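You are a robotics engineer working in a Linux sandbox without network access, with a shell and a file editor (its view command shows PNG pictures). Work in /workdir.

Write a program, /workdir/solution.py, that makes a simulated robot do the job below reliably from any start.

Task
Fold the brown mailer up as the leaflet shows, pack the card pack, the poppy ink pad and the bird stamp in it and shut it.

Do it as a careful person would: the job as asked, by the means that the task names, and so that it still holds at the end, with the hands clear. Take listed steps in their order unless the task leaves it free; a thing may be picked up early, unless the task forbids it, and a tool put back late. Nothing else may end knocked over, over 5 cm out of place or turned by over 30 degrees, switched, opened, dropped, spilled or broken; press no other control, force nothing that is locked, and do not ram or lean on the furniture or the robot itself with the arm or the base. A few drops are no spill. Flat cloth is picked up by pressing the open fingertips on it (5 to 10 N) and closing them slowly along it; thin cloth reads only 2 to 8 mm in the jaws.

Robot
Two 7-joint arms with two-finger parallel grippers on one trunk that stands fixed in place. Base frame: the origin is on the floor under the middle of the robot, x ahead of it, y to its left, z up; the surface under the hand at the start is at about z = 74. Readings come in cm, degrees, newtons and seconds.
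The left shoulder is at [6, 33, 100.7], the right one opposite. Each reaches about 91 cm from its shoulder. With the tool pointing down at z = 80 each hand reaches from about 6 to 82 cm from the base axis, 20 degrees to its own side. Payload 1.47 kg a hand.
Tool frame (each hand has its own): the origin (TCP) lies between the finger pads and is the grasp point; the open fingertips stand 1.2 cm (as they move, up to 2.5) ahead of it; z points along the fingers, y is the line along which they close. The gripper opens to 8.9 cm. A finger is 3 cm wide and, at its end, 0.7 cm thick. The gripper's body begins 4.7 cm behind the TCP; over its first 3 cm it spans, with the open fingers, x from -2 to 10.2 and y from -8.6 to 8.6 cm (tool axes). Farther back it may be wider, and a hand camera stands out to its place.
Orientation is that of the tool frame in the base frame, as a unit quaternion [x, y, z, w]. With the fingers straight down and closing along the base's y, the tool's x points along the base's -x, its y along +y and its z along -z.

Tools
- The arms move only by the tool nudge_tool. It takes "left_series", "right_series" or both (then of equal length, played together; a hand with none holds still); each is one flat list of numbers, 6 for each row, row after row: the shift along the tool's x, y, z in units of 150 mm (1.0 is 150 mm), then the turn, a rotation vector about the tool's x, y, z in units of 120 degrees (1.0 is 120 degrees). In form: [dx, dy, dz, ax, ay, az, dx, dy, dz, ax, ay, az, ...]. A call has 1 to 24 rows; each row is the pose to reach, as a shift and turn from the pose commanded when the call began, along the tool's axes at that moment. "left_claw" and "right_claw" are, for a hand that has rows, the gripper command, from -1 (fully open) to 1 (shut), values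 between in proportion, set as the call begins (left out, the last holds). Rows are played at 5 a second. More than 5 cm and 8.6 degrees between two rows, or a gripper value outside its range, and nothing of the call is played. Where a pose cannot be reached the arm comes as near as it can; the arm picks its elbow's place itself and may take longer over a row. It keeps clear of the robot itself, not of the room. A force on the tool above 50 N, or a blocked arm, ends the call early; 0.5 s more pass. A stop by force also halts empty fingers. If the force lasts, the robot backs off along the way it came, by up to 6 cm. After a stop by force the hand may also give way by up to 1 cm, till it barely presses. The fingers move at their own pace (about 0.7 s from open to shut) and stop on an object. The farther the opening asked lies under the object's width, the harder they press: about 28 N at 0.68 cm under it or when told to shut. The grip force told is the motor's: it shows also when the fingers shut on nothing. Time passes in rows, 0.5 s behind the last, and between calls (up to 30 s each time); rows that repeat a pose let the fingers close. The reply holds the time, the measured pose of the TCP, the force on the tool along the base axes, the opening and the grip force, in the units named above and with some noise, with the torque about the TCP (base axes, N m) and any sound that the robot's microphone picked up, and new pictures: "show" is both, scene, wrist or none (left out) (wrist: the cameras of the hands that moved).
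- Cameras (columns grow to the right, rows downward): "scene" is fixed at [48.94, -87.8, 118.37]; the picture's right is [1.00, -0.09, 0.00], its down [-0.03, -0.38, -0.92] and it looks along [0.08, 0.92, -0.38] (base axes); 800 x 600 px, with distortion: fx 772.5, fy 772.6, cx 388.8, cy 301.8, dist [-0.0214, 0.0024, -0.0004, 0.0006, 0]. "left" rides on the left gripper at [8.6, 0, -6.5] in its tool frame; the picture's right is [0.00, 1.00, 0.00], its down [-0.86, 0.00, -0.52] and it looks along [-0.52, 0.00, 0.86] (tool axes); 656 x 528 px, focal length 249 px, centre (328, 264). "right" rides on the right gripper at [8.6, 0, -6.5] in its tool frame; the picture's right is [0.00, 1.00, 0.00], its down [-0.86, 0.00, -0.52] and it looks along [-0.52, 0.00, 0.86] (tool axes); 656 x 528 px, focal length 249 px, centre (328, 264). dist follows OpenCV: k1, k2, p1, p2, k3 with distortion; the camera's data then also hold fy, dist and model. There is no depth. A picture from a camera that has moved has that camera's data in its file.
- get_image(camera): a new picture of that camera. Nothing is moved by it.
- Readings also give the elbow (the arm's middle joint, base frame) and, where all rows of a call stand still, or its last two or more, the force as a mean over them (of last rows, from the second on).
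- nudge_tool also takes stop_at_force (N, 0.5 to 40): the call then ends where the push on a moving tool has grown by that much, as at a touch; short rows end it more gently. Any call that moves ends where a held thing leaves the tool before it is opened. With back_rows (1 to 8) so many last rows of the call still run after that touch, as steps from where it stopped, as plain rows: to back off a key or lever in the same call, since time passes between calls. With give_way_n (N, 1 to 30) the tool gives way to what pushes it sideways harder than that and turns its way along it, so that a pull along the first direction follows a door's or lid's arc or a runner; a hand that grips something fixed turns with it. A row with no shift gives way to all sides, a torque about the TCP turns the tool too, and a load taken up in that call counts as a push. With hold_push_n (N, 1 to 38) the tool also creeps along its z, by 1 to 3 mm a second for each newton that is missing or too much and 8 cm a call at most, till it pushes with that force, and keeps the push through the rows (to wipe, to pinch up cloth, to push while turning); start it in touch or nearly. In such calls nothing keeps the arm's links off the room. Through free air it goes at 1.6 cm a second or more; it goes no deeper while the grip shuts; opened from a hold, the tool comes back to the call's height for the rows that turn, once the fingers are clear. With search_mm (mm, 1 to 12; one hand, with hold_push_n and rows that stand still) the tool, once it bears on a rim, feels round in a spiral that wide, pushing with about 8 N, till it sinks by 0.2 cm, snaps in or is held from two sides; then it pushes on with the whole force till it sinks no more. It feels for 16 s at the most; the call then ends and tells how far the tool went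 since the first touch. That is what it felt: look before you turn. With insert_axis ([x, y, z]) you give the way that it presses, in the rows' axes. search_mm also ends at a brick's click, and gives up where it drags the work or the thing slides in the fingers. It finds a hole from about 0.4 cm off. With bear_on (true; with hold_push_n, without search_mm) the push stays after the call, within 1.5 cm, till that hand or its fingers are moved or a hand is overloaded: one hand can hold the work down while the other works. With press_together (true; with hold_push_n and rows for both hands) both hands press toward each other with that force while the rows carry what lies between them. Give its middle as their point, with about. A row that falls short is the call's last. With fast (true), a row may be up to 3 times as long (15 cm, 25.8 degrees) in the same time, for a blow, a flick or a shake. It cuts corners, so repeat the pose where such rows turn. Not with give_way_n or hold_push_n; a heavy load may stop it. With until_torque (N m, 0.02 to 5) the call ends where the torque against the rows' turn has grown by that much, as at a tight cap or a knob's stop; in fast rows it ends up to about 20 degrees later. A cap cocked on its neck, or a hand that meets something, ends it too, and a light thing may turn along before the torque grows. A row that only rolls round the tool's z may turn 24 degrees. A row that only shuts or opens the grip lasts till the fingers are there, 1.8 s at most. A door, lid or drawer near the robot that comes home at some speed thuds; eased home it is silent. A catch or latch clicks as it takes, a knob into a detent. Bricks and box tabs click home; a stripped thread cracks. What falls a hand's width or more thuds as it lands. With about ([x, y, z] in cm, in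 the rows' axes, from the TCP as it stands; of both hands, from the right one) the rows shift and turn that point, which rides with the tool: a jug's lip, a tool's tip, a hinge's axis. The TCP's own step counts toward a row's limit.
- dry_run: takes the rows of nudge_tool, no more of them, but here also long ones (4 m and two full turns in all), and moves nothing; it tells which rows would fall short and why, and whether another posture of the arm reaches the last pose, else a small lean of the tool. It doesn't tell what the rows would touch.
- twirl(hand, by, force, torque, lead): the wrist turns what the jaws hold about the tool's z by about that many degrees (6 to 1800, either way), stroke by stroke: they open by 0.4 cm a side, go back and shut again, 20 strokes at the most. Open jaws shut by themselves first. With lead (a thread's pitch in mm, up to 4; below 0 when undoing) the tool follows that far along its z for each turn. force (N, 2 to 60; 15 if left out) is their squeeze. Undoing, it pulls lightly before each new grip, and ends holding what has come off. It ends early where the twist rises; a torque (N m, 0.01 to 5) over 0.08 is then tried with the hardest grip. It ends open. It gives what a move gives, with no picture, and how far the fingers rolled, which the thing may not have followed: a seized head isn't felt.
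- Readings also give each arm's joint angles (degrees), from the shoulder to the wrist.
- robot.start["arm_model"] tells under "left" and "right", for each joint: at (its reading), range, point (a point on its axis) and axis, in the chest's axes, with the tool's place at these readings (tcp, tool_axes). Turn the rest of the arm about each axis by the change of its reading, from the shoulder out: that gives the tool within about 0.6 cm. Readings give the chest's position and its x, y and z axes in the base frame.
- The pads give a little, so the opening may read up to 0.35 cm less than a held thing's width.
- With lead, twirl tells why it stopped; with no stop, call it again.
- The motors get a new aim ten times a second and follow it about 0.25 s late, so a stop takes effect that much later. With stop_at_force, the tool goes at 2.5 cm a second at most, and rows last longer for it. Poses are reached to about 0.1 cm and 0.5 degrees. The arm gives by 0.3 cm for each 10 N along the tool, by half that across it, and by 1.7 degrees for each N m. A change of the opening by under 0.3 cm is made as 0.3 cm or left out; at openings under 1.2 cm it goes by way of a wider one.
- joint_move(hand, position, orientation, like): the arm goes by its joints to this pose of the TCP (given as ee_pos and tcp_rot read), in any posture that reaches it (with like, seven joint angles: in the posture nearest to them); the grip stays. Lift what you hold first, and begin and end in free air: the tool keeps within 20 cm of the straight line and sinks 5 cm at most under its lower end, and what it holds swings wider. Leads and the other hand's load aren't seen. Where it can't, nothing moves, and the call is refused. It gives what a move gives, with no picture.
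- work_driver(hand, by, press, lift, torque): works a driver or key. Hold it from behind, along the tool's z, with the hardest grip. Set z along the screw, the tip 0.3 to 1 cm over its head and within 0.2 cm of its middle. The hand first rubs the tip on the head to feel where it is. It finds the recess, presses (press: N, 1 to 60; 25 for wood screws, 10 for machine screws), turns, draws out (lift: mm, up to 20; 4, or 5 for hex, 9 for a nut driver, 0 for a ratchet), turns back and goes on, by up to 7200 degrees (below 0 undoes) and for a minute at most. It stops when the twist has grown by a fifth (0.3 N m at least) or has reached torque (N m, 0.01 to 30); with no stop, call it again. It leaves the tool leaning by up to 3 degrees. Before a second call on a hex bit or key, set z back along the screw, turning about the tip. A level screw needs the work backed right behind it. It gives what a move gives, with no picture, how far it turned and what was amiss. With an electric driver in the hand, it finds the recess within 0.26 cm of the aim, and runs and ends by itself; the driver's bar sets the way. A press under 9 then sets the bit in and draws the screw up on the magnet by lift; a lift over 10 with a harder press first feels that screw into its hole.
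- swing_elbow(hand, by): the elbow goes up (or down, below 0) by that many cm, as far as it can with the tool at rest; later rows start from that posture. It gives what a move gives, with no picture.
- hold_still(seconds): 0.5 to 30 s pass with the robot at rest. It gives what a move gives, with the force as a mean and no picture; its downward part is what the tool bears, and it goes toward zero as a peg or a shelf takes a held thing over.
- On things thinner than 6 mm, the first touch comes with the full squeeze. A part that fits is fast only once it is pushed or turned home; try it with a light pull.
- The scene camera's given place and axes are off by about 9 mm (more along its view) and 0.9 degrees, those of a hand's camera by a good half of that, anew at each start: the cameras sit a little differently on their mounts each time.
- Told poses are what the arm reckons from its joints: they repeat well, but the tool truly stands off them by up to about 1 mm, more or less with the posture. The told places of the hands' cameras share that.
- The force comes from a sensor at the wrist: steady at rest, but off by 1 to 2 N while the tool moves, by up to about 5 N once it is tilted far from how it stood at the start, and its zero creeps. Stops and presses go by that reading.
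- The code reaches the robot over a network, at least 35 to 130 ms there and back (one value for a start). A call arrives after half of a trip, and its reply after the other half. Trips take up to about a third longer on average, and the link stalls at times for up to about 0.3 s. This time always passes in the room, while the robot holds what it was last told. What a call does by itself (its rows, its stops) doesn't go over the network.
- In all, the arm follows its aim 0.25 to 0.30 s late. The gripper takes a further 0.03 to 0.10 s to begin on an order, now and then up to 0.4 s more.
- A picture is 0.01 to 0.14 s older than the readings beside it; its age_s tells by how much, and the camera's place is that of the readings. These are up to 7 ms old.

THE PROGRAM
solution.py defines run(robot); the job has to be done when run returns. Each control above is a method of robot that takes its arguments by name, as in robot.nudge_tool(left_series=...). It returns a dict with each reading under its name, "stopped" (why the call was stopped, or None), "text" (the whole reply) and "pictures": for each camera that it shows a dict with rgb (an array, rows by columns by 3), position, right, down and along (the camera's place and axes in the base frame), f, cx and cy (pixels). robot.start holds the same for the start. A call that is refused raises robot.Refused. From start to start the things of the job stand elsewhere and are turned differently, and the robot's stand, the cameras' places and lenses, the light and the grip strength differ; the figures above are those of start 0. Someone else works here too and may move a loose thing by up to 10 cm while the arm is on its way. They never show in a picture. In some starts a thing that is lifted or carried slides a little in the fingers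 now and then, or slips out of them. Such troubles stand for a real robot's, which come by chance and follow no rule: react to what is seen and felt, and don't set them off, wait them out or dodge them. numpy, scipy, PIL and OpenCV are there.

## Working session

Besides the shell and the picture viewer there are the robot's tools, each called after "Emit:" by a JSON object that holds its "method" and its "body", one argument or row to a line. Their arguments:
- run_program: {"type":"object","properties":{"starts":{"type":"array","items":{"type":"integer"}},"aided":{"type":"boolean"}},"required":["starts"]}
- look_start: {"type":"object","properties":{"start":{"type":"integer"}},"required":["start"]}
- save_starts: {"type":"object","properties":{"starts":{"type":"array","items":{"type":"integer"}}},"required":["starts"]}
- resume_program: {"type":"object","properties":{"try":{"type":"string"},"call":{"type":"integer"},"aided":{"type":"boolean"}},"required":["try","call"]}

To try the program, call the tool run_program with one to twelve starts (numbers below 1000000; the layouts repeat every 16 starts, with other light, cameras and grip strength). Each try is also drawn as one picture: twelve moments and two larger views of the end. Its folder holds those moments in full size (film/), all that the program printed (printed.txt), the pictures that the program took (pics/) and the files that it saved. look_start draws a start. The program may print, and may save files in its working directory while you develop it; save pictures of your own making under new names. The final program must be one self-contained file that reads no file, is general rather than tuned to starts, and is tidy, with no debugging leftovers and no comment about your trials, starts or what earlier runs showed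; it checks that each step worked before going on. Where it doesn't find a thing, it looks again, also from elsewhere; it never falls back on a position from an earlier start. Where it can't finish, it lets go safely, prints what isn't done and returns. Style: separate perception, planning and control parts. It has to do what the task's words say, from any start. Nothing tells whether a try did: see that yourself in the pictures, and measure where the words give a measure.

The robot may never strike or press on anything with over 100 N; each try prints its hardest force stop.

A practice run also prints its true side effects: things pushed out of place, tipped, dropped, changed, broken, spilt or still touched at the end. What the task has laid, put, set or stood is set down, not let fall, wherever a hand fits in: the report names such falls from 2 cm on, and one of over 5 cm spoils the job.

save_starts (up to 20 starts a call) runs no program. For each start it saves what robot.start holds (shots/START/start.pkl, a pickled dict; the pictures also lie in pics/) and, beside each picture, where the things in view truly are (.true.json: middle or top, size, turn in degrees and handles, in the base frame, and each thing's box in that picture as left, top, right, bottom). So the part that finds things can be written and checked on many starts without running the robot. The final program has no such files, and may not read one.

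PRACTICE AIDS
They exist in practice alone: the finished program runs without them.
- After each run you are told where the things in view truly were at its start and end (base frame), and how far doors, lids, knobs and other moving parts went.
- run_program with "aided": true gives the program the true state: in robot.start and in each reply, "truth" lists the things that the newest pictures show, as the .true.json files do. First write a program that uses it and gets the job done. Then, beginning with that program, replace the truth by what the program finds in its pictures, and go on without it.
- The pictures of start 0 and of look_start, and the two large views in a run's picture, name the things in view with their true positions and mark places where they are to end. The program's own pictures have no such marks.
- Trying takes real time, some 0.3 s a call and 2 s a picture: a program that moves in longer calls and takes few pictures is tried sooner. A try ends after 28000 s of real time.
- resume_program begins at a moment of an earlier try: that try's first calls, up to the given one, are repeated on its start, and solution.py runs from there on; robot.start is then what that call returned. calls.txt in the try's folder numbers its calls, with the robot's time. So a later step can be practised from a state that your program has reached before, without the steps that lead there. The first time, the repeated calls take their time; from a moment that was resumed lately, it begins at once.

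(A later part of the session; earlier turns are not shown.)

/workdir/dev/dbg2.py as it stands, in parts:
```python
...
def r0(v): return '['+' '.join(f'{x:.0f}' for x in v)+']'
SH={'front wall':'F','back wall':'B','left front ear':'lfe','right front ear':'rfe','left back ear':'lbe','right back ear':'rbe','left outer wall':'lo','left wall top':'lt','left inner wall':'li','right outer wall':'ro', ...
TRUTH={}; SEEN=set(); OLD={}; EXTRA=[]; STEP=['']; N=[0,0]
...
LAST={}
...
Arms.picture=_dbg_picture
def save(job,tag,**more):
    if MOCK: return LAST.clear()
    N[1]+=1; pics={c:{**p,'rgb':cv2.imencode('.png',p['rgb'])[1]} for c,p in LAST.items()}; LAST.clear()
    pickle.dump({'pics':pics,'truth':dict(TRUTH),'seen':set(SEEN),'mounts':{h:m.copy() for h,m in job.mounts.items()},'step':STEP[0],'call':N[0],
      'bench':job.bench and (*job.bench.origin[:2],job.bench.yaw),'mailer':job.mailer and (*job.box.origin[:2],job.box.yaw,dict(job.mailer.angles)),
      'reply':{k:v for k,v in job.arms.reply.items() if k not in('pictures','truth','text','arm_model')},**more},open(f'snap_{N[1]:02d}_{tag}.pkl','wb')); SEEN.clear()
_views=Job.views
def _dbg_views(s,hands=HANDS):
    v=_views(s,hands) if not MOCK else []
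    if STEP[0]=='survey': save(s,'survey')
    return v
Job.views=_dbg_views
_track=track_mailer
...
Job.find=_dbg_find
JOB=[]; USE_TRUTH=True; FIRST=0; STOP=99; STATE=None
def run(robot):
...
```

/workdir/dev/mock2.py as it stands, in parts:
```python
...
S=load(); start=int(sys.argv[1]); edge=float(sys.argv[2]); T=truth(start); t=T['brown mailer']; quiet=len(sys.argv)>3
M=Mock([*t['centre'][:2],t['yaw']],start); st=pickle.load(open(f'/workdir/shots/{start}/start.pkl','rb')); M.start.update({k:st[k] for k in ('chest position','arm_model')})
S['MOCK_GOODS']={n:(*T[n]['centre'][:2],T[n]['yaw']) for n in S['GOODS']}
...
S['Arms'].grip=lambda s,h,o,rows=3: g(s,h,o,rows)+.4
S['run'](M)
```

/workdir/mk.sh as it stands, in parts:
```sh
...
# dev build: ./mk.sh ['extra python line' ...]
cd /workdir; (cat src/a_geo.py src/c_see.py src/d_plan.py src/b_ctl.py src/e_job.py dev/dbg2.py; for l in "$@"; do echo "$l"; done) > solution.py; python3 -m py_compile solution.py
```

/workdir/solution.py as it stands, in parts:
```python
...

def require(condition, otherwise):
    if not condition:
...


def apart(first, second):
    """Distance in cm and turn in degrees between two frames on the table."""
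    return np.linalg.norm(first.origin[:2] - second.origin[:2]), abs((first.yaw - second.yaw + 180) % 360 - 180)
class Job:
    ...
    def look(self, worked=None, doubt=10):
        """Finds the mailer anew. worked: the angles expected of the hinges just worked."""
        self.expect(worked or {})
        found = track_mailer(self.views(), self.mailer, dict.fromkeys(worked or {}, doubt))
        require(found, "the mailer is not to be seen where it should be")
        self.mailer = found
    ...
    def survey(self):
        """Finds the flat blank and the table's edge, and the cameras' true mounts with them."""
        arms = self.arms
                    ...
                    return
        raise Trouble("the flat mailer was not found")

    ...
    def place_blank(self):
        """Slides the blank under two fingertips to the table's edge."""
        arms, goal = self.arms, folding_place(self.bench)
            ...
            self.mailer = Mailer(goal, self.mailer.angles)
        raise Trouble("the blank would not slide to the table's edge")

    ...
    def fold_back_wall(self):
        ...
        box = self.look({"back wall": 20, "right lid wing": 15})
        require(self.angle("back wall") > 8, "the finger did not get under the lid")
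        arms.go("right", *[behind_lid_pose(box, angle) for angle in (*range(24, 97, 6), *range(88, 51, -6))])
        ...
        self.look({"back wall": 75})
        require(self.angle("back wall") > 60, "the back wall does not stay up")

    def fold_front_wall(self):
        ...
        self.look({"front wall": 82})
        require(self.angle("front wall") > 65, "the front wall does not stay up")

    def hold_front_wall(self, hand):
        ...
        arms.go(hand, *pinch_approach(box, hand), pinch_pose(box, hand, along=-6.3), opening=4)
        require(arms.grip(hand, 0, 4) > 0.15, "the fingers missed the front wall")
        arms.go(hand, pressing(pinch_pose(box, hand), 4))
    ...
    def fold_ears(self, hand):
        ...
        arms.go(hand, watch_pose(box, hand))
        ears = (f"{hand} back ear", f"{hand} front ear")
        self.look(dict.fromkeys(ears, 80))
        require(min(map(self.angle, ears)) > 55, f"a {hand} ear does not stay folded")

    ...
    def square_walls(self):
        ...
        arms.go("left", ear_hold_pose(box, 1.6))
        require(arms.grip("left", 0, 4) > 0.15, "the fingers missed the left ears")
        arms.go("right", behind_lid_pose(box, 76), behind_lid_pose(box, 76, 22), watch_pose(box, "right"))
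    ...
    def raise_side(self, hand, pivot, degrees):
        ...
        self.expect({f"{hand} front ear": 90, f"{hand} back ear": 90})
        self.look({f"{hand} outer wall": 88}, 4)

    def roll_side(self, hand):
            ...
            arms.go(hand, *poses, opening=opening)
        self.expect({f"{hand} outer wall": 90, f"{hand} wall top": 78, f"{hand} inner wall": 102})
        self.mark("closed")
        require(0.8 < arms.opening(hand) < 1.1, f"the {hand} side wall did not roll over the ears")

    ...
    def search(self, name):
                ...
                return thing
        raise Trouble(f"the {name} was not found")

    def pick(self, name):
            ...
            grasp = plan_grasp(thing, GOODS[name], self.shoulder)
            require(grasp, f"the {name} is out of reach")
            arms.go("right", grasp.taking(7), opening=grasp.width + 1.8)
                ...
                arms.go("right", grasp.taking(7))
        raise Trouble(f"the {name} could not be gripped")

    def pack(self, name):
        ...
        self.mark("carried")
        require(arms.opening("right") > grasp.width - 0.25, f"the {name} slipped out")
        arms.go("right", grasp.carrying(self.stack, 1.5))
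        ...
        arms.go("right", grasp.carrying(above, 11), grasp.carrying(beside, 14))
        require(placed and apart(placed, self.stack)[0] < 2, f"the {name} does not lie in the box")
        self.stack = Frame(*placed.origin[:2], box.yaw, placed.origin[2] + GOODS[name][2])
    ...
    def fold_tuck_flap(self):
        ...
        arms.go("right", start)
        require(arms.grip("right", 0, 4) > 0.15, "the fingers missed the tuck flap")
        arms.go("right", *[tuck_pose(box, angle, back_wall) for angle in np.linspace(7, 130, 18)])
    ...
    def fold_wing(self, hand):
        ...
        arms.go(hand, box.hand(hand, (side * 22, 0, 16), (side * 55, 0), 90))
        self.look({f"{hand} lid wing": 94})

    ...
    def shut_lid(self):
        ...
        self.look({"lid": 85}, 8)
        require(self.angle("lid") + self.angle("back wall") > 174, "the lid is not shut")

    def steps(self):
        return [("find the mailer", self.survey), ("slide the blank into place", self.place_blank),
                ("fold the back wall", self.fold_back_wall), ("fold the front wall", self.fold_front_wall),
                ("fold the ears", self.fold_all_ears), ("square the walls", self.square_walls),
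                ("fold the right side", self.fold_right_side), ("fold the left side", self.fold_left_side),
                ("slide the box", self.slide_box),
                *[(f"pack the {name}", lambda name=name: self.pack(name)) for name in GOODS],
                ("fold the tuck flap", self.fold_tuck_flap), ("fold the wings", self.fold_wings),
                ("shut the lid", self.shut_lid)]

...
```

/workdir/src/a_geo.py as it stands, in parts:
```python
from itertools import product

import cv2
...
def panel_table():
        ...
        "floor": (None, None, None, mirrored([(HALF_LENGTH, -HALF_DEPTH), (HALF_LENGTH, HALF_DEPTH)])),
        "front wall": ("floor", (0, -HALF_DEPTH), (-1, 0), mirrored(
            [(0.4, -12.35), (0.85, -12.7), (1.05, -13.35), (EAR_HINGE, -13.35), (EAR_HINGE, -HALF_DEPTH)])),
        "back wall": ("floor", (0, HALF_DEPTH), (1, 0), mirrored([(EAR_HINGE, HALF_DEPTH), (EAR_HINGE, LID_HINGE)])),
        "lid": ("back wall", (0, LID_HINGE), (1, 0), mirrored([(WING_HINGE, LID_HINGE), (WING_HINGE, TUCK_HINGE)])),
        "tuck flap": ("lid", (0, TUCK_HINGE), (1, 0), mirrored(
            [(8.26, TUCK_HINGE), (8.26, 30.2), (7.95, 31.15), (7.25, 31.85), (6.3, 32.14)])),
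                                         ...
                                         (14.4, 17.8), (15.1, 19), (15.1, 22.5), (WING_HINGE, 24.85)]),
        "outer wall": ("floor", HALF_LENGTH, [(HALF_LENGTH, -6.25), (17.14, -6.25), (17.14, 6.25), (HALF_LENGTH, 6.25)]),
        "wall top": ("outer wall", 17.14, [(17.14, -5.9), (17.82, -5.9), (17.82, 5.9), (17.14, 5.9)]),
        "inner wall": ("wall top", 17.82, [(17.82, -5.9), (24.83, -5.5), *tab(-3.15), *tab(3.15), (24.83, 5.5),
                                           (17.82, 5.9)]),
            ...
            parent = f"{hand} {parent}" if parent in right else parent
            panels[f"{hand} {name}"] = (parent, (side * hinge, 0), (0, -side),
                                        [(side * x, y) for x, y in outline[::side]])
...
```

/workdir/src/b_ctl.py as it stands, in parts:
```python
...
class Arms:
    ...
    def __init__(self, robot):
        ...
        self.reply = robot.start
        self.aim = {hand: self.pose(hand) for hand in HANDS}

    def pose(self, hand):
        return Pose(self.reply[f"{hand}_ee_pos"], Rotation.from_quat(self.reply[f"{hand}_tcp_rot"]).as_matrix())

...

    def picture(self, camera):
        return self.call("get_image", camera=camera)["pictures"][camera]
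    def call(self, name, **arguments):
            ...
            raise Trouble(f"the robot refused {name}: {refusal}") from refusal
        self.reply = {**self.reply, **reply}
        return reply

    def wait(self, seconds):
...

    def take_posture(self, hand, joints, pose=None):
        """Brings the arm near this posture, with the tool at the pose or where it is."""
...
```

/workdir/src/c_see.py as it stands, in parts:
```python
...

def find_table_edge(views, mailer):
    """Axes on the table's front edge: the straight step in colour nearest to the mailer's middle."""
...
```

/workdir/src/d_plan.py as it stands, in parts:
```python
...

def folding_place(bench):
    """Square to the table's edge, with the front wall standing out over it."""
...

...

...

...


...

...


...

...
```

View /workdir/v/m.png

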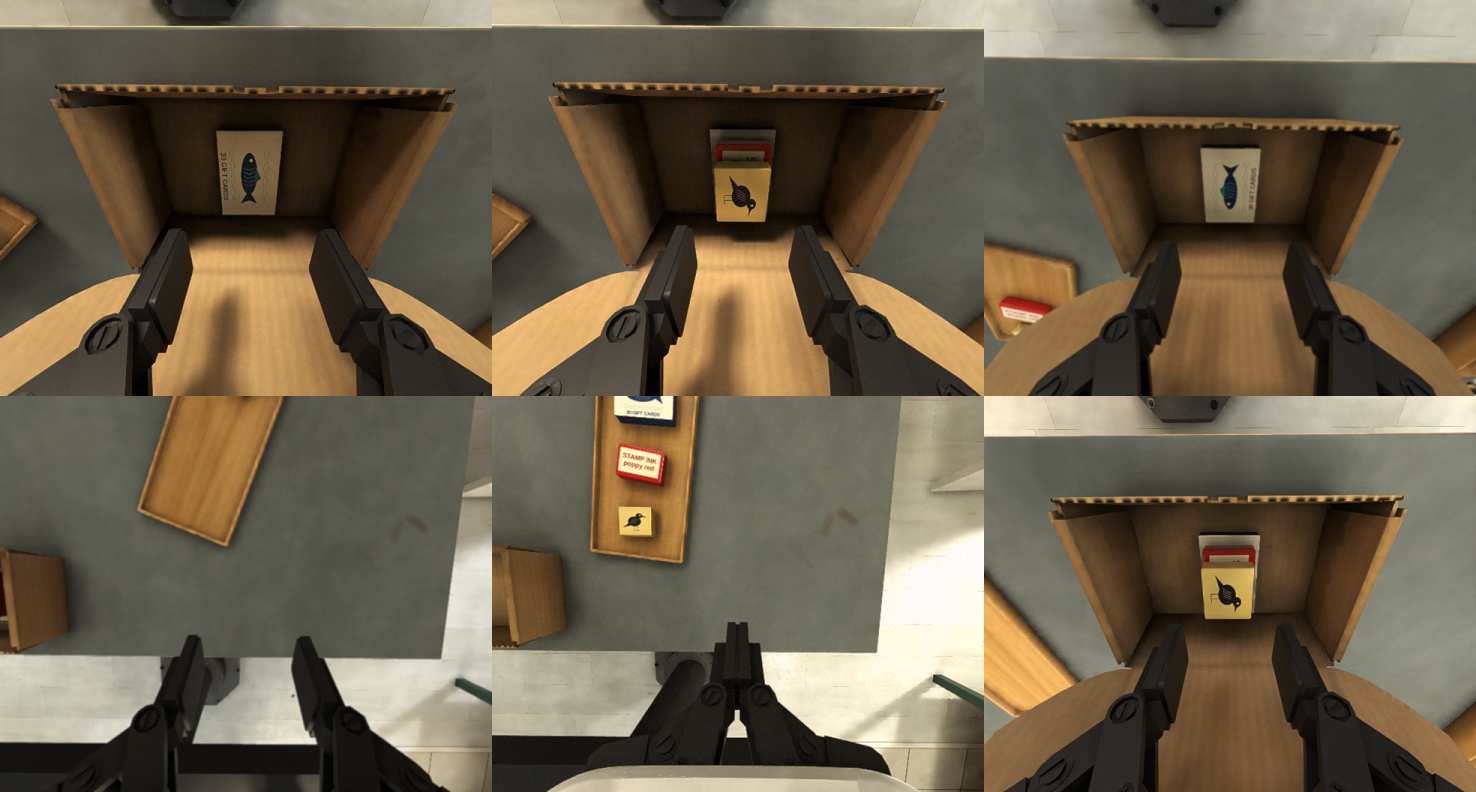

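```bash
cd /workdir && cp -r src dev/src_042 && python3 - <<'E'
import re
p='src/d_plan.py'; s=open(p).read()
s=s.replace('''def drag_frames(box, goal):
    """Where the fingers go to take the blank to the goal; they slip, so they go farther."""
    shift, turn = 1.2 * (goal.origin - box.origin), 1.4 * ((goal.yaw - box.yaw + 180) % 360 - 180)
    turn = np.clip(turn, -50, 50)
    count''','''def way_between(start, goal):
    """The shift from one frame to the other, and the turn as the way of a flat outer wall."""
    return np.append((goal.origin - start.origin)[:2], np.radians(13.5 * ((goal.yaw - start.yaw + 180) % 360 - 180)))


def drag_frames(box, goal, gain):
    """Where the fingers go to take the blank to the goal; they slip, so they go farther by the gain."""
    way = way_between(box, goal)
    way *= min(gain, 1.2 + 3.5 / np.linalg.norm(way))
    shift, turn = np.append(way[:2], 0), np.clip(1.15 * np.degrees(way[2] / 13.5), -50, 50)
    count''')
s=s.replace('''def floor_hold_pose(box, height):''','''def beside_lid_path(box, angle):
    """Takes the right fingers round the wing and in behind a lid that stands at over this angle."""
    return [box.hand("right", (26, 12, 16), (55, 5), 90), behind_lid_pose(box, angle, 22), behind_lid_pose(box, angle)]


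def floor_hold_pose(box, height):''')
s=s.replace('''def wall_hold_pose(box, height, along):
    return box.touch("left", (-15.2, along, height), (-52, 0), 90, 6)
''','''def wall_hold_pose(box, height, along):
    """The left fingers on or over the flat left outer wall."""
    return box.touch("left", (-15.2, along, height), (-52, 0), 90, 6)
''')
s=s.replace('''                (0, [self.pose(9.5, 1.6, 0)] * 3)]
''','''                (0, [self.astride(1.6)] * 3)]

    def astride(self, height):
        """The fingers on both sides of the rolled wall; at a height of 0.6 the palm lies on its top."""
        return self.pose(9.5, height, 0)

    def parting_path(self):
        return [self.astride(10), self.box.hand(self.hand, (self.side * 16, -2, 16), (self.side * 15, 0), 30)]
''')
s=s.replace('''def tuck_pose(''','''def carrying_path(box, grasp, stack):
    """Low over the table and wide of the lid's wing to the box, then over its wall to above the stack."""
    lifted = grasp.taking(4.5)
    wide = lifted.shifted(box.vector(max(0, 29 - box.local(lifted.place)[0]), 0, 0))
    spots = ((28, 5), (17, 5), (16, 10.5), (10, 10.5))
    return [lifted, wide, *[grasp.carrying(Frame(*box.point(across, -2, 0)[:2], box.yaw), height) for across, height in spots],
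            grasp.carrying(stack, TABLE + 10.5 - stack.origin[2])]


def tuck_pose(''')
s=s.replace("self.on_flap(40, 74, 4.4)","self.on_flap(40, 72, 4.4)")
open(p,'w').write(s)
p='src/b_ctl.py'; s=open(p).read()
s=s.replace('''        self.aim = {hand: self.pose(hand) for hand in HANDS}

    def pose(''','''        self.aim = {hand: self.pose(hand) for hand in HANDS}
        self.clicks = 0

    def pose(''')
s=s.replace('''        self.reply = {**self.reply, **reply}
''','''        self.reply = {**self.reply, **reply}
        self.clicks += sum(line.count("click") for line in reply["text"].splitlines() if line.startswith("heard"))
''')
s=s.replace('''    def take_posture(''','''    def push_down(self, hand, depth, most):
        """Pushes the hand down until it has truly sunk by depth or bears the most newtons."""
        start = self.pose(hand).place[2]
        for _ in range(8):
            missing = depth - (start - self.pose(hand).place[2])
            if missing < 0.04 or self.force(hand)[2] > most:
                break
            self.go(hand, self.aim[hand].raised(-min(missing, 0.4)))
        self.go(hand, self.aim[hand].raised(self.pose(hand).place[2] - self.aim[hand].place[2] - 0.15))

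    def take_posture(''')
open(p,'w').write(s)
E
cat > src/e_job.py <<'E'


# ======================================================================
# The job
# ======================================================================

def require(condition, otherwise):
    if not condition:
        raise Trouble(otherwise)


def apart(first, second):
    """Distance in cm and turn in degrees between two frames on the table."""
    return np.linalg.norm(first.origin[:2] - second.origin[:2]), abs((first.yaw - second.yaw + 180) % 360 - 180)


class Job:
    """The steps of the job, each with its checks. A step can be begun again with free hands."""

    def __init__(self, robot):
        self.arms = Arms(robot)
        self.shoulder = np.add(robot.start["chest position"], robot.start["arm_model"]["right"]["point"][0])
        self.mounts = {hand: np.zeros(6) for hand in HANDS}
        self.holding = dict.fromkeys(HANDS)
        self.mailer = None
        self.bench = None
        self.stack = None

    @property
    def box(self):
        return self.mailer.frame

    def angle(self, hinge):
        return self.mailer.angles[hinge]

    def steps(self):
        """What is to be done, how, and the hinges that a failed attempt leaves in doubt."""
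        def side(hand):
            return [f"{hand} {name}" for name in ("outer wall", "wall top", "inner wall")]

        def ears(hand):
            return [f"{hand} back ear", f"{hand} front ear"]

        return [("find the mailer", self.survey, []),
                ("fold the back wall", self.fold_back_wall, ["back wall"]),
                ("fold the front wall", self.fold_front_wall, ["front wall"]),
                *[(f"fold the {hand} ears", partial(self.fold_ears, hand), ears(hand)) for hand in ("right", "left")],
                ("fold the right side", self.fold_right_side, ["back wall", *side("right")]),
                ("fold the left side", self.fold_left_side, side("left")),
                ("bring the box within reach", self.slide_box, []),
                *[(f"pack the {name}", partial(self.pack, name), []) for name in GOODS],
                ("fold the tuck flap", self.fold_tuck_flap, ["tuck flap"]),
                *[(f"fold the {hand} wing", partial(self.fold_wing, hand), [f"{hand} lid wing"]) for hand in ("right", "left")],
                ("shut the lid", self.shut_lid, ["lid", "tuck flap"])]

    def attempt(self, step, hinges):
        """Does a step; after trouble it lets go, looks where things are and begins the step again."""
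        for tries_left in reversed(range(TRIES)):
            try:
                if tries_left < TRIES - 1 and self.bench:
                    self.look_around(hinges)
                return step()
            except Trouble:
                self.let_go()
                if not tries_left:
                    raise

    # ---- looking

    def views(self, hands=HANDS):
        self.arms.wait(0.5)
        pictures = {hand: self.arms.picture(hand) for hand in hands}
        state = {hand: (self.arms.pose(hand), self.arms.opening(hand)) for hand in HANDS}
        return [View(hand, picture, self.mounts[hand], state) for hand, picture in pictures.items()]

    def expect(self, angles):
        self.mailer = self.mailer.folded(angles)

    def look(self, worked=None, doubt=10):
        """Finds the mailer anew. worked: the angles expected of the hinges just worked."""
        self.expect(worked or {})
        found = track_mailer(self.views(), self.mailer, dict.fromkeys(worked or {}, doubt))
        require(found, "the mailer is not to be seen where it should be")
        self.mailer = found
        return found.frame

    def look_around(self, hinges):
        """Finds the mailer from several sides when little is known of these hinges."""
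        views = []
        for poses in wide_watch_poses(self.box):
            self.arms.move({hand: [pose] for hand, pose in poses.items()})
            views += self.views()
        found = refind_mailer(views, self.mailer, hinges)
        require(found, "the mailer is lost from view")
        self.mailer = found
        self.arms.move({hand: [watch_pose(self.box, hand)] for hand in HANDS})

    def survey(self):
        """Finds the flat blank and the table's edge, and the cameras' true mounts with them."""
        arms = self.arms
        for hand, pose in survey_poses(*SEARCH_SPOTS[0])[0].items():
            arms.take_posture(hand, POSTURES[hand], pose)
        for spot in SEARCH_SPOTS:
            self.mounts = {hand: np.zeros(6) for hand in HANDS}
            arms.move({hand: [pose] for hand, pose in survey_poses(*spot)[0].items()}, openings=dict.fromkeys(HANDS, 0))
            views = self.views()
            mailer = search_place(views, Mailer(Frame(*spot, -90)), 22, 180)
            for poses in survey_poses(*np.clip(mailer.frame.origin[:2], (50, 12), (56, 24)))[1:]:
                arms.move({hand: [pose] for hand, pose in poses.items()})
                views += self.views()
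            mailer = fit_mailer(views, mailer, {}, (20, 14, 10, 7, 5, 4, 3, 3), calibrate=True)
            if all(agreement(views[k:k + 2], mailer) > 0.8 for k in range(0, len(views), 2)):
                self.mailer, self.bench = mailer, find_table_edge(views, mailer)
                if self.bench:
                    return
        raise Trouble("the flat mailer was not found")

    # ---- holding and letting go

    def hold_flat_wall(self, along):
        """The left hand presses the flat left wall on the table."""
        arms, box = self.arms, self.box
        if self.holding["left"] != "flat wall":
            arms.go("left", wall_hold_pose(box, 5, along), opening=6)
        else:
            arms.go("left", arms.pose("left").raised(0.8))
        self.holding["left"] = "flat wall"
        arms.go("left", wall_hold_pose(box, 1, along))
        arms.go("left", pressing(wall_hold_pose(box, CARD, along), 20), step=1)

    def hold_front_wall(self, hand):
        """This hand pinches the front wall; the other one is free."""
        arms = self.arms
        if self.holding[hand] == "front wall":
            return
        for either in HANDS:
            self.release(either)
        box = self.look({"front wall": min(self.angle("front wall"), 85)}, 4)
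        arms.go(hand, *pinch_approach(box, hand), pinch_pose(box, hand, along=-6.3), opening=4)
        self.holding[hand] = "front wall"
        require(arms.grip(hand, 0, 4) > 0.15, "the fingers missed the front wall")
        arms.go(hand, pressing(pinch_pose(box, hand), 4))
        self.expect({"front wall": 90})

    def hold_right_wall(self):
        arms, wall = self.arms, SideWall(self.box, "right")
        if self.holding["right"] != "side wall":
            arms.go("right", *wall.parting_path()[::-1], wall.astride(1.6), opening=3)
            self.holding["right"] = "side wall"
            require(arms.grip("right", 0, 4) > 0.7, "the fingers missed the right wall")
            arms.go("right", pressing(wall.astride(1.6), 4))

    def release(self, hand):
        """Lets go of the mailer and takes the hand beside it."""
        arms, box, held = self.arms, self.box, self.holding[hand]
        if not held:
            return
        self.holding[hand] = None
        if held == "flat wall":
            way_out = [arms.pose(hand).raised(0.5), arms.pose(hand).backed(8)]
        elif held == "front wall":
            arms.grip(hand, 4)
            way_out = pinch_approach(box, hand)[::-1]
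        else:
            arms.grip(hand, 3)
            way_out = [arms.pose(hand).raised(8.5), SideWall(box, hand).parting_path()[-1]]
        arms.go(hand, *way_out, watch_pose(box, hand))

    def let_go(self):
        """Frees both hands from wherever they are, the working one first, as far as that can be done."""
        arms = self.arms
        for hand in sorted(HANDS, key=lambda hand: self.holding[hand] is not None):
            with suppress(Trouble):
                if self.holding[hand] in GOODS:
                    self.set_down(arms.pose(hand).raised(TABLE - arms.pose(hand).tip()[2]))
                elif self.holding[hand]:
                    self.release(hand)
                    continue
                if arms.squeezes(hand):
                    arms.grip(hand, arms.opening(hand) + 2)
                back = arms.pose(hand).backed(8)
                arms.go(hand, back, back.raised(max(0, TABLE + 22 - back.tip()[2])))
        for hand in HANDS if self.mailer else ():
            with suppress(Trouble):
                arms.go(hand, wide_watch_poses(self.box)[0][hand])
                arms.take_posture(hand, POSTURES[hand])

    # ---- front and back walls

    def place_blank(self):
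        """Slides the blank under two fingertips to the table's edge."""
        arms, goal, gain, dragged = self.arms, folding_place(self.bench), 1.2, None

        def on(box, height, force=0):
            return {hand: [pressing(drag_pose(self.bench, box, hand, height), force)] for hand in HANDS}

        for _ in range(12):
            expected = self.box
            arms.move(on(expected, 9), openings=dict.fromkeys(HANDS, 0))
            box = self.look()
            off_across, off_edge, _ = np.abs(goal.local(box.origin))
            if off_across < 1.2 and off_edge < 0.6 and apart(box, goal)[1] < 3:
                return
            if dragged:
                way = way_between(dragged, goal)
                gain = np.clip(gain * (way @ way) / max(way_between(dragged, box) @ way, 0.1), 1.1, gain + 0.8)
            dragged = None
            if apart(box, expected)[0] > 5:
                continue
            arms.move(on(box, 1.5))
            arms.move(on(box, CARD, 8), step=0.7)
            dragged, frames = box, drag_frames(box, goal, gain)
            arms.move({hand: [on(frame, CARD, 8)[hand][0] for frame in frames] for hand in HANDS})
            arms.move(on(frames[-1], 1.5))
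            self.mailer = Mailer(goal, self.mailer.angles)
        raise Trouble("the blank would not slide to the table's edge")

    def lift_lid(self):
        """Rocks the blank over the table's edge so that a finger gets under the lid, and raises that."""
        arms, box = self.arms, self.box
        arms.move({"left": [overhang_pose(box, 8), overhang_pose(box, 1.2)],
                   "right": [under_lid_pose(box, 20, 11), under_lid_pose(box, 19, 5)]}, openings={"left": 8.9})
        arms.go("left", overhang_pose(box, see_saw_depth(box, self.bench)), step=0.4)
        arms.go("right", under_lid_pose(box, 18), under_lid_pose(box, 10.5), step=2)
        arms.go("left", overhang_pose(box, 1.5), step=0.6)
        arms.go("left", overhang_pose(box, 6), floor_hold_pose(box, 8), floor_hold_pose(box, 4))
        arms.go("left", pressing(floor_hold_pose(box, CARD), 24), step=1)
        box = self.look({"back wall": 20, "right lid wing": 15})
        require(self.angle("back wall") > 8, "the finger did not get under the lid")
        arms.go("right", *[behind_lid_pose(box, angle) for angle in (*range(24, 97, 6), *range(88, 51, -6))])
        arms.go("left", floor_hold_pose(box, CARD), floor_hold_pose(box, 4), box.touch("left", (-10, -2, 7), (-15, 0), 70, 6))
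        self.expect({"back wall": 48, "right lid wing": 8})

    def fold_back_wall(self):
        arms = self.arms
        if self.angle("back wall") < 30:
            self.place_blank()
            self.lift_lid()
        else:
            arms.go("right", *beside_lid_path(self.box, self.angle("back wall") - 10), opening=0)
        self.hold_flat_wall(-2)
        box = self.look({"back wall": self.angle("back wall")})
        arms.go("right", *[behind_lid_pose(box, angle) for angle in np.linspace(50, 143, 15)])
        arms.wait(10)
        arms.go("right", *[behind_lid_pose(box, angle) for angle in np.linspace(143, 62, 10)])
        arms.go("right", arms.aim["right"].backed(12), watch_pose(box, "right"))
        self.look({"back wall": 75})
        require(self.angle("back wall") > 62, "the back wall does not stay up")

    def fold_front_wall(self):
        arms, box = self.arms, self.box
        start = front_wall_pose(box, 0, 2.7)
        self.hold_flat_wall(2)
        arms.go("right", *front_wall_approach(box), start.raised(7), start, opening=0)
        arms.go("right", *[front_wall_pose(box, angle) for angle in (*np.linspace(0, 56, 12), *np.linspace(63, 142, 11))])
        arms.wait(10)
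        self.mark("held")
        arms.go("right", *[front_wall_pose(box, angle) for angle in np.linspace(138, 60, 8)])
        arms.go("right", arms.aim["right"].backed(5), *front_wall_approach(box)[::-1], watch_pose(box, "right"))
        arms.take_posture("right", POSTURES["right"])
        self.release("left")
        self.look({"front wall": 82})
        require(self.angle("front wall") > 72, "the front wall does not stay up")

    # ---- ears

    def fold_ears(self, hand):
        arms = self.arms
        self.hold_front_wall(OTHER[hand])
        arms.go(hand, ear_approach(self.box, hand), opening=0)
        box = self.look()
        for end in (1, -1):
            reach, push, leave = ear_paths(box, hand, end)
            arms.go(hand, *reach, *push)
            arms.wait(3)
            arms.go(hand, *leave)
        arms.go(hand, watch_pose(box, hand))
        ears = (f"{hand} back ear", f"{hand} front ear")
        self.look(dict.fromkeys(ears, 80))
        require(min(map(self.angle, ears)) > 60, f"a {hand} ear does not stay folded")

    def hold_left_ears(self):
        """Stands the back wall as steep as the front wall and keeps both so by their left ears."""
        self.hold_front_wall("right")
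        arms, box = self.arms, self.box
        arms.go("left", box.hand("left", (-16, -2, 18), (-20, 0), 70))
        arms.take_posture("left", POSTURES["left"])
        arms.go("left", box.hand("left", (-14, -1, 14), (-10, -6)), ear_hold_pose(box, 10, -10.2),
                ear_hold_pose(box, 3, -10), opening=5)
        self.holding["left"] = "ears"
        arms.go("left", *[ear_hold_pose(box, 1.2)] * 2, opening=2)
        arms.go("left", pressing(ear_hold_pose(box, 0.45), 8), step=0.5)
        self.release("right")
        arms.go("right", *beside_lid_path(box, 58), opening=0)
        arms.go("right", *[behind_lid_pose(box, angle) for angle in (*np.linspace(60, 94, 6), 84)])
        arms.go("left", ear_hold_pose(box, 1.7))
        require(arms.grip("left", 0, 4) > 0.15, "the fingers missed the left ears")
        arms.go("right", behind_lid_pose(box, 76), behind_lid_pose(box, 76, 22), watch_pose(box, "right"))
        arms.take_posture("right", POSTURES["right"])
        self.expect({"left front ear": 90, "left back ear": 90})
        self.look({"front wall": 83, "back wall": 84}, 3)

    # ---- side walls

    def raise_side(self, hand, pivot, degrees):
        """Lifts a side up against its ears. If it lies flat, the other hand tips the
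        mailer so that a finger gets under it."""
        arms, other, wall = self.arms, OTHER[hand], SideWall(self.box, hand)
        seat, flat = arms.aim[other], self.angle(f"{hand} outer wall") < 25
        arms.move({other: [wall.tipping(seat, pivot, degrees * flat)], hand: wall.beside_path()}, openings={hand: 0})
        arms.go(hand, wall.pose(22, 3, 58, 90))
        arms.go(other, wall.tipping(seat, pivot, degrees * flat / 2), seat)
        self.mark("seated")
        arms.go(hand, *wall.raising_path())
        self.expect({f"{hand} front ear": 90, f"{hand} back ear": 90, f"{hand} outer wall": 88})
        require(arms.opening(other) > 0.15, "the mailer slipped out of the fingers")
        self.look({f"{hand} wall top": self.angle(f"{hand} wall top") + 4}, 4)

    def roll_side(self, hand):
        """Rolls a raised side over its ears and holds it shut."""
        arms, wall = self.arms, SideWall(self.box, hand)
        arms.go(hand, *wall.creasing_path(), step=0.6)
        self.mark("creased")
        arms.go(hand, *wall.leaving_path())
        arms.go(hand, *wall.gathering_path(), opening=6)
        arms.go(hand, *wall.rolling_path(), step=1)
        for opening, poses in wall.closing_moves():
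            arms.go(hand, *poses, opening=opening)
        self.holding[hand] = "side wall"
        self.expect({f"{hand} outer wall": 90, f"{hand} wall top": 85, f"{hand} inner wall": 95})
        self.mark("closed")
        require(0.8 < arms.opening(hand) < 1.1, f"the {hand} side wall did not roll over the ears")

    def lock_side(self, hand, clicks_before):
        """Presses the rolled wall with the palm until both tabs have clicked into the floor."""
        arms, wall = self.arms, SideWall(self.box, hand)
        for opening, force in ((1.25, 24), (1.05, 32), (1.1, 38), (1.0, 42)):
            arms.grip(hand, opening)
            arms.go(hand, pressing(wall.astride(0.6), force), step=0.4)
            self.mark("palm")
            arms.go(hand, wall.astride(1.6))
            if arms.clicks >= clicks_before + 2:
                return
            arms.grip(hand, 1.5)
            if self.holding["left"] == "ears":
                arms.push_down("left", 0.3, 28)
        raise Trouble(f"the {hand} side wall does not click home")

    def fold_right_side(self):
        arms, clicks = self.arms, self.arms.clicks
        self.hold_left_ears()
        unloaded = arms.force("left")[2]
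        self.raise_side("right", 25, 8)
        require(abs(arms.force("left")[2] - unloaded) < 5, "the mailer slid in the fingers")
        arms.push_down("left", 0.42, 30)
        self.expect({"front wall": 87, "back wall": 88})
        self.mark("screwed")
        self.roll_side("right")
        self.lock_side("right", clicks)
        arms.grip("right", 0, 4)
        arms.go("right", pressing(arms.aim["right"], 4))

    def fold_left_side(self):
        clicks = self.arms.clicks
        self.hold_right_wall()
        self.release("left")
        self.look({"left front ear": 84, "left back ear": 80}, 5)
        self.raise_side("left", 9.98, 10)
        self.roll_side("left")
        self.lock_side("left", clicks)
        self.release("left")

    def slide_box(self):
        """Takes the box by its right wall to where both arms reach it."""
        self.hold_right_wall()
        arms, box, goal = self.arms, self.look(), packing_place(self.bench)
        held = arms.aim["right"]
        arms.go("right", Pose(goal.point(*box.local(held.place)), goal.axes @ box.axes.T @ held.axes), step=2)
        self.mailer = Mailer(goal, self.mailer.angles)
        arms.go("left", watch_pose(goal, "left"))
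        self.release("right")
        shift, turn = apart(self.look({"back wall": 86}, 3), goal)
        require(shift < 1.5 and turn < 5, "the box did not come along")

    # ---- packing

    def find(self, name, level):
        return find_thing(self.views(["right"])[0], name, level)

    def search(self, name):
        for pose in goods_search_poses():
            self.arms.take_posture("right", GOODS_POSTURE, pose)
            thing = self.find(name, TABLE + TRAY_FLOOR)
            if thing:
                return thing
        raise Trouble(f"the {name} was not found")

    def pick(self, name):
        arms = self.arms
        thing = self.search(name)
        for _ in range(5):
            grasp = plan_grasp(thing, GOODS[name], self.shoulder)
            require(grasp, f"the {name} is out of reach")
            arms.go("right", grasp.taking(7), opening=grasp.width + 1.8)
            seen = self.find(name, TABLE + TRAY_FLOOR) or self.search(name)
            near, thing = apart(seen, thing)[0] < 2, seen
            if near:
                grasp = plan_grasp(thing, GOODS[name], self.shoulder)
                arms.go("right", grasp.taking(3), opening=grasp.width + 1.8)
                arms.go("right", grasp.taking(0.3), step=1, stop_at_force=8)
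                if abs(arms.grip("right", grasp.width - 0.4) - grasp.width) < 0.25:
                    self.holding["right"] = name
                    return grasp
                arms.grip("right", grasp.width + 1.8)
                arms.go("right", grasp.taking(7))
        raise Trouble(f"the {name} could not be gripped")

    def set_down(self, lowest):
        """Lowers the right hand toward this pose until its load rests, and opens it."""
        arms = self.arms
        arms.go("right", lowest, step=0.3, stop_at_force=4)
        self.holding["right"] = None
        arms.grip("right", arms.opening("right") + 1, 2)

    def pack(self, name):
        arms, box = self.arms, self.box
        self.stack = self.stack or Frame(*box.point(0, 0.5, 0)[:2], box.yaw, TABLE + CARD)
        grasp = self.pick(name)
        path = carrying_path(box, grasp, self.stack)
        arms.go("right", *path)
        self.mark("carried")
        require(arms.opening("right") > grasp.width - 0.25, f"the {name} slipped out")
        arms.go("right", grasp.carrying(self.stack, 1.5))
        self.set_down(grasp.carrying(self.stack, -0.4))
        arms.go("right", path[-1])
        placed = self.find(name, self.stack.origin[2])
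        arms.go("right", path[-2], path[2].raised(9))
        require(placed and apart(placed, self.stack)[0] < 2, f"the {name} does not lie in the box")
        self.stack = Frame(*placed.origin[:2], box.yaw, placed.origin[2] + GOODS[name][2])

    # ---- the lid

    def fold_tuck_flap(self):
        arms = self.arms
        arms.go("right", watch_pose(self.box, "right"))
        self.hold_front_wall("left")
        box, back_wall, flap = self.box, self.angle("back wall"), self.angle("tuck flap")
        start = tuck_pose(box, flap, back_wall)
        arms.go("right", *tuck_approach(box), start.backed(7), opening=6)
        arms.take_posture("right", TUCK_POSTURE)
        arms.go("right", start)
        require(arms.grip("right", 0, 4) > 0.15, "the fingers missed the tuck flap")
        arms.go("right", *[tuck_pose(box, angle, back_wall) for angle in np.linspace(flap, 116, 17)])
        arms.wait(8)
        arms.go("right", *[tuck_pose(box, angle, back_wall) for angle in np.linspace(110, 67, 7)])
        arms.grip("right", 3)
        arms.go("right", arms.aim["right"].backed(7), box.hand("right", (24, 2, 22), (55, 0), 100))
        arms.take_posture("right", POSTURES["right"])
        self.look({"tuck flap": 66})
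        require(self.angle("tuck flap") > 50, "the tuck flap does not stay folded")

    def fold_wing(self, hand):
        self.hold_front_wall(OTHER[hand])
        arms, box, side = self.arms, self.box, SIDE[hand]
        start = wing_pose(box, hand, 0, gap=2)
        arms.go(hand, box.hand(hand, (side * 24, 6, 17), (side * 58, 5), 90), start.backed(5), start, opening=0)
        arms.go(hand, *[wing_pose(box, hand, angle) for angle in np.linspace(10, 160, 15)])
        arms.wait(8)
        arms.go(hand, *[wing_pose(box, hand, angle, force=0) for angle in np.linspace(150, 80, 7)])
        arms.go(hand, box.hand(hand, (side * 22, 0, 16), (side * 55, 0), 90))
        self.look({f"{hand} lid wing": 92})
        require(self.angle(f"{hand} lid wing") > 78, f"the {hand} wing does not stay folded")

    def shut_lid(self):
        self.release("right")
        arms, box = self.arms, self.look()
        lid, beside = Lid(box), box.hand("right", (17, -2, 14), (32, 0), 180)
        arms.go("right", beside, top_hold_pose(box, 3), top_hold_pose(box, 0.7), opening=0)
        arms.go("right", pressing(top_hold_pose(box, 0), 15), step=0.6)
        arms.go("left", box.hand("left", (-18, -2, 27), (-10, 0), 200), lid.astride().backed(7), lid.astride(), opening=8.9)
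        arms.go("left", *lid.tipping_path())
        arms.go("left", *[lid.by_rear_finger(lid.on_lid(37, 9.2), 15, Lid.OPENING)] * 2, opening=Lid.OPENING)
        arms.go("left", *lid.steering_path(), step=0.5)
        arms.go("left", pressing(lid.shut(), 20), step=0.5)
        self.mark("pressed")
        arms.wait(20)
        arms.go("left", lid.shut().raised(2), step=0.5)
        arms.move({"left": [lid.shut().raised(10), box.hand("left", (-18, -2, 20), (-20, 0), 200), watch_pose(box, "left")],
                   "right": [top_hold_pose(box, 3), beside, watch_pose(box, "right")]})
        arms.wait(5)
        self.expect({"tuck flap": 90, "left lid wing": 90, "right lid wing": 90})
        self.look({"lid": 85}, 8)
        require(self.angle("lid") + self.angle("back wall") > 170, "the lid is not shut")


def run(robot):
    job = Job(robot)
    steps = job.steps()
    for number, (_, step, hinges) in enumerate(steps):
        try:
            job.attempt(step, hinges)
        except Trouble as trouble:
            print(f"Stopped, as {trouble}. Not done: {', '.join(task for task, _, _ in steps[number:])}.")
            return
    print("The mailer is folded, packed and shut.")
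E
python3 - <<'E'
p='/workdir/src/a_geo.py'; s=open(p).read()
s=s.replace("from itertools import product\n","from contextlib import suppress\nfrom functools import partial\nfrom itertools import product\n")
open(p,'w').write(s)
p='/workdir/src/e_job.py'; s=open(p).read()
s=s.replace('''def require(condition''','''TRIES = 3


def require(condition''',1)
open(p,'w').write(s)
p='/workdir/src/b_ctl.py'; s=open(p).read()
s=s.replace('''    def picture(''','''    def squeezes(self, hand):
        return self.opening(hand) > 0.15 and self.reply[f"{hand}_grasp_force"] > 5

    def picture(''')
open(p,'w').write(s)
p='/workdir/src/d_plan.py'; s=open(p).read()
s=s.replace('''def folding_place(''','''def wide_watch_poses(box):
    """Pairs of poses high beside the mailer, however it is turned and folded."""
    spot = Frame(*np.clip(box.origin[:2], (44, 8), (57, 28)), -90)
    return [{hand: spot.hand(hand, (side * across, along, height), (side * lean, 0), spin) for hand, side in SIDE.items()}
            for across, along, height, lean, spin in ((22, -2, 25, 35, 90), (21, -6, 23, 30, 130), (24, -1, 19, 42, 90))]


def folding_place(''')
open(p,'w').write(s)
p='/workdir/src/c_see.py'; s=open(p).read()
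s=s.replace('''def find_table_edge(''','''def refind_mailer(views, mailer, hinges):
    """Like track_mailer, for a mailer that may have been pushed and whose hinges may stand at any angle."""
    found = []
    for moved in (False, True):
        guess = search_place(views, mailer, 16, 48) if moved else mailer
        for hinge in hinges:
            guess = search_angle(views, guess.folded({hinge: 55}), hinge, 24)
        guess = track_mailer(views, guess, dict.fromkeys(hinges, 6))
        found += [(agreement(views, guess), moved, guess)] if guess else []
    return max(found)[2] if found else None


def find_table_edge(''')
open(p,'w').write(s)

p='/workdir/dev/dbg2.py'; s=open(p).read()
a=s.index("JOB=[]; USE_TRUTH")
s=s[:a]+'''_let_go=Job.let_go
def _dbg_let_go(job):
    e=sys.exc_info()[1]
    print('TROUBLE',str(e)[:170],r0(job.arms.reply['left_joint angles']),r0(job.arms.reply['right_joint angles']),[f.name for f in traceback.extract_tb(sys.exc_info()[2])][1:4])
    if not MOCK:
        for c in ('scene',*HANDS): job.arms.picture(c)
        save(job,'abort'); log(job,'ABORT')
    _let_go(job); log(job,'free')
Job.let_go=_dbg_let_go
JOB=[]; USE_TRUTH=True; FIRST=0; STOP=99; STATE=None
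def run(robot):
    job=Job(robot); JOB.append(job); note_truth(robot.start)
    if STATE:
        job.mounts={h:np.array(v) for h,v in STATE['mounts'].items()}; job.bench=Frame(*STATE['bench']); job.mailer=Mailer(Frame(*STATE['mailer'][:3]),STATE['mailer'][3]); N[0]=STATE['call']
        job.stack=STATE.get('stack') and Frame(*STATE['stack']); job.holding=STATE['holding']
        for h,(p,R) in STATE['aim'].items(): job.arms.aim[h]=Pose(p,np.array(R))
    try:
        for k,(name,step,hinges) in enumerate(job.steps()):
            if not FIRST<=k<STOP: continue
            STEP[0]='survey' if k==0 else str(k)
            if k and not MOCK: pickle.dump({'mounts':{h:v.tolist() for h,v in job.mounts.items()},'bench':[*map(float,job.bench.origin[:2]),float(job.bench.yaw)],'mailer':[*map(float,job.box.origin[:2]),float(job.box.yaw),{n:float(v) for n,v in job.mailer.angles.items()}],'call':N[0],'holding':dict(job.holding),
                'stack':job.stack and [*map(float,job.stack.origin[:2]),float(job.stack.yaw),float(job.stack.origin[2])],'aim':{h:(p.place.tolist(),p.axes.tolist()) for h,p in job.arms.aim.items()}},open(f'state_{k}.pkl','wb'))
            job.attempt(step,hinges)
        log(job,'DONE')
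    except Trouble as e:
        print('GAVE UP',e)
'''
s=s.replace("def save(job,tag,**more):\n    if MOCK: return LAST.clear()\n    N[1]+=1; pics={c:{**p,'rgb':cv2.imencode('.png',p['rgb'])[1]} for c,p in LAST.items()}; LAST.clear()","def save(job,tag,**more):\n    if MOCK: return LAST.clear()\n    N[1]+=1; pics={c:{**p,'rgb':cv2.imencode('.png',p['rgb'])[1]} for c,p in LAST.items()}; LAST.clear()")
s=s.replace("    if STEP[0]=='survey': save(s,'survey')\n","    if STEP[0]=='survey': save(s,'survey')\n    elif sys._getframe(1).f_code.co_name=='look_around': save(s,'around')\n")
open(p,'w').write(s)
p='/workdir/dev/mock2.py'; s=open(p).read()
s=s.replace("S['run'](M)",'''S['Arms'].push_down=lambda s,h,d,m: None
_lock=S['Job'].lock_side
S['Job'].lock_side=lambda s,h,c: _lock(s,h,-9)
chk=M.check; PTS={}; WORST={}
def check():
    chk(); job=S['JOB'][0]
    if S['STEP'][0] in ('8','9','10'):
        if not PTS: PTS.update(card_pts(S,job.box,job.mailer.angles,1.5))
        for n,p in PTS.items():
            if np.linalg.norm(M.cmd['right'][0][:2]-job.box.origin[:2])<11: continue
            d=dist_pts(*M.cmd['right'],M.w['right'],p); k=S['STEP'][0]
            if d.min()<WORST.get(k,(99,))[0]: WORST[k]=(round(float(d.min()),1),n,PART[d.argmin()],S['r0'](job.box.local(M.cmd['right'][0])))
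M.check=check
S['run'](M); print(start,'t',round(M.t),WORST)''')
open(p,'w').write(s)
E
./mk.sh && python3 dev/mock2.py 13 39.25 | cut -c1-170 | head -70
```

```text
survey:sv         t6 |l lim53(J4) sv7.9 dq5 [73 -30 -86 128 -3 45 -18] |r lim68(J4) sv7.2 dq10 [26 16 14 113 14 25 22] hh16 aa36
survey:sv         t11 |l lim32(J7) sv8.2 dq7 [90 -59 -77 116 -44 81 -143] |r lim53(J7) sv7.5 dq7 [9 29 39 90 -9 58 -122] hh11 aa26
survey:sv         t13 |l lim37(J7) sv9.5 dq5 [104 -68 -107 98 -26 66 -91] |r lim57(J7) sv8.3 dq4 [-2 43 38 100 25 28 -87] hh15 aa28
1:look       t15 |l lim54(J2) sv9.6 dq6 [109 -56 -107 102 -32 64 -81] |r lim79(J2) sv8.7 dq9 [22 35 23 97 11 35 -59] hh11 aa30
1:look       t22 |l lim41(J4) sv9.8 dq6 [79 -50 -92 132 -31 57 -82] |r lim66(J4) sv8.2 dq5 [20 27 27 111 14 29 -59] hh11 aa30
1:look       t34 |l lim22(J4) sv8.6 dq14 [114 -47 -109 138 -67 49 -124] |r lim41(J2) sv7.6 dq13 [-6 77 54 74 37 29 -117] hh13 aa26
1:look       t45 |l lim40(J4) sv10.2 dq8 [81 -70 -114 120 -23 60 -106] |r lim39(J2) sv7.4 dq5 [-7 72 54 75 37 40 -106] hh5 aa20
1:look       t63 |r lim46(J2) sv6.5 dq15 [-39 19 73 132 50 27 -104] hh21 aa45
2:held       t86 |l lim43(J2) sv10.8 dq6 [88 -73 -114 113 -22 62 -105] |r lim37(J2) sv4.6 dq11 [-70 -74 123 89 78 13 24] hh7 aa27
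2:look       t96 |l lim44(J2) sv10.2 dq6 [76 -58 -99 110 -16 78 -104] |r lim42(J2) sv5.0 dq12 [1 8 29 130 66 38 -114] hh7 aa27
3:look       t96 hh99 aa99
3:look       t102 |l lim32(J4) sv10.5 dq10 [77 -46 -100 149 -21 38 -92] |r lim38(J7) sv8.3 dq9 [-2 31 28 113 69 40 -137] hh22 aa42
3:look       t118 |r lim17(J7) sv5.3 dq11 [-8 9 39 130 65 37 -113] hh7 aa28
4:look       t122 |l lim32(J4) sv10.2 dq10 [76 -57 -100 110 -14 78 -105] hh23 aa42
4:look       t127 |l lim43(J2) sv8.8 dq8 [96 -73 -109 88 -15 81 -115] |r lim51(J4) sv5.9 dq13 [24 37 33 114 29 7 -71] hh17 aa42
4:look       t144 |l lim35(J2) sv8.6 dq8 [76 -56 -100 110 -14 78 -105] hh7 aa28
5:look       t166 |l lim26(J7) sv9.9 dq8 [95 -61 -96 136 -72 66 -135] |r lim50(J4) sv5.9 dq13 [1 8 29 130 66 38 -114] hh5 aa16
5:seated     t170 |l lim33(J7) sv12.1 dq7 [95 -60 -96 136 -72 66 -135] |r lim20(J7) sv8.1 dq15 [-1 30 29 128 95 37 -155] hh24 aa38
5:look       t173 |r lim20(J7) sv5.8 dq7 [29 25 19 114 31 22 -147] hh14 aa20
5:screwed    t173 hh99 aa99
5:creased    t176 |r lim28(J7) sv7.1 dq7 [53 42 0 79 -3 57 -126] hh6 aa8
5:closed     t186 |r lim23(J7) sv7.1 dq12 [55 43 -4 87 1 48 -129] hh6 aa5
5:palm       t189 |r lim46(J7) sv8.6 dq0 [55 45 -4 87 1 46 -129] hh8 aa10
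6:look       t197 |l lim36(J7) sv10.7 dq7 [75 -66 -95 109 -23 81 -98] |r lim46(J7) sv8.6 dq2 [55 43 -4 87 1 48 -129] hh8 aa10
6:seated     t201 |l lim34(J2) sv9.5 dq7 [78 -81 -108 106 -25 76 -107] |r lim39(J7) sv8.6 dq7 [55 43 -4 87 1 48 -129] hh19 aa38
6:look       t204 |l lim32(J7) sv10.7 dq3 [76 -77 -87 133 -52 68 -143] hh8 aa20
6:creased    t207 |l lim28(J7) sv12.1 dq4 [92 -60 -85 138 -68 69 -132] hh6 aa8
6:closed     t217 |l lim24(J7) sv12.1 dq6 [92 -63 -94 139 -77 65 -132] hh5 aa5
6:palm       t220 |l lim42(J4) sv12.0 dq1 [94 -64 -98 139 -80 63 -131] hh8 aa10
7:look       t226 |l lim38(J7) sv10.8 dq8 [75 -68 -94 109 -24 81 -97] hh8 aa10
7:look       t234 |l lim49(J2) sv11.0 dq4 [80 -67 -92 120 -24 69 -87] |r lim37(J7) sv8.9 dq6 [29 6 -16 131 63 53 -121] hh19 aa36
8:carried    t252 |r lim36(J4) sv4.4 dq17 [15 47 51 83 -48 65 -105] hh12 aa27
9:carried    t273 |r lim33(J7) sv3.1 dq23 [24 48 37 72 -28 69 -118] hh11 aa26
10:carried    t294 |r lim24(J7) sv6.9 dq11 [26 46 33 73 -25 68 -120] hh11 aa26
11:look       t305 |r lim23(J7) sv6.9 dq11 [-19 6 33 131 59 49 -119] hh11 aa27
11:look       t340 |l lim34(J4) sv10.9 dq8 [97 -52 -103 147 -34 30 -68] |r lim35(J5) sv8.8 dq12 [-10 5 16 123 63 64 -110] hh7 aa28
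12:look       t357 |r lim13(J7) sv7.1 dq10 [-12 8 23 129 68 56 -127] hh7 aa25
13:look       t360 |l lim34(J4) sv10.9 dq8 [80 -66 -93 120 -23 68 -88] hh22 aa43
13:look       t381 |l lim33(J2) sv7.9 dq14 [82 -71 -93 116 -18 71 -90] |r lim47(J4) sv5.4 dq13 [11 29 36 124 49 13 -97] hh5 aa25
14:look       t384 |r lim47(J4) sv5.5 dq9 [-11 6 25 131 60 49 -120] hh17 aa43
14:pressed    t404 |l lim25(J7) sv4.8 dq14 [67 18 -47 124 20 53 98] |r lim50(J4) sv6.9 dq10 [8 22 30 124 41 24 -2] hh5 aa11
14:look       t438 |l lim40(J2) sv6.7 dq9 [80 -76 -89 119 -32 73 -81] |r lim50(J4) sv7.4 dq10 [-12 6 26 131 60 49 -120] hh5 aa11
14:DONE       t438 hh99 aa99
13 t 438 {'8': (1.9, 'right lid wing', 'cam', '[28 7 8]'), '9': (2.3, 'right lid wing', 'cam', '[29 11 7]'), '10': (2.0, 'right lid wing', 'cam', '[29 8 7]')}
```

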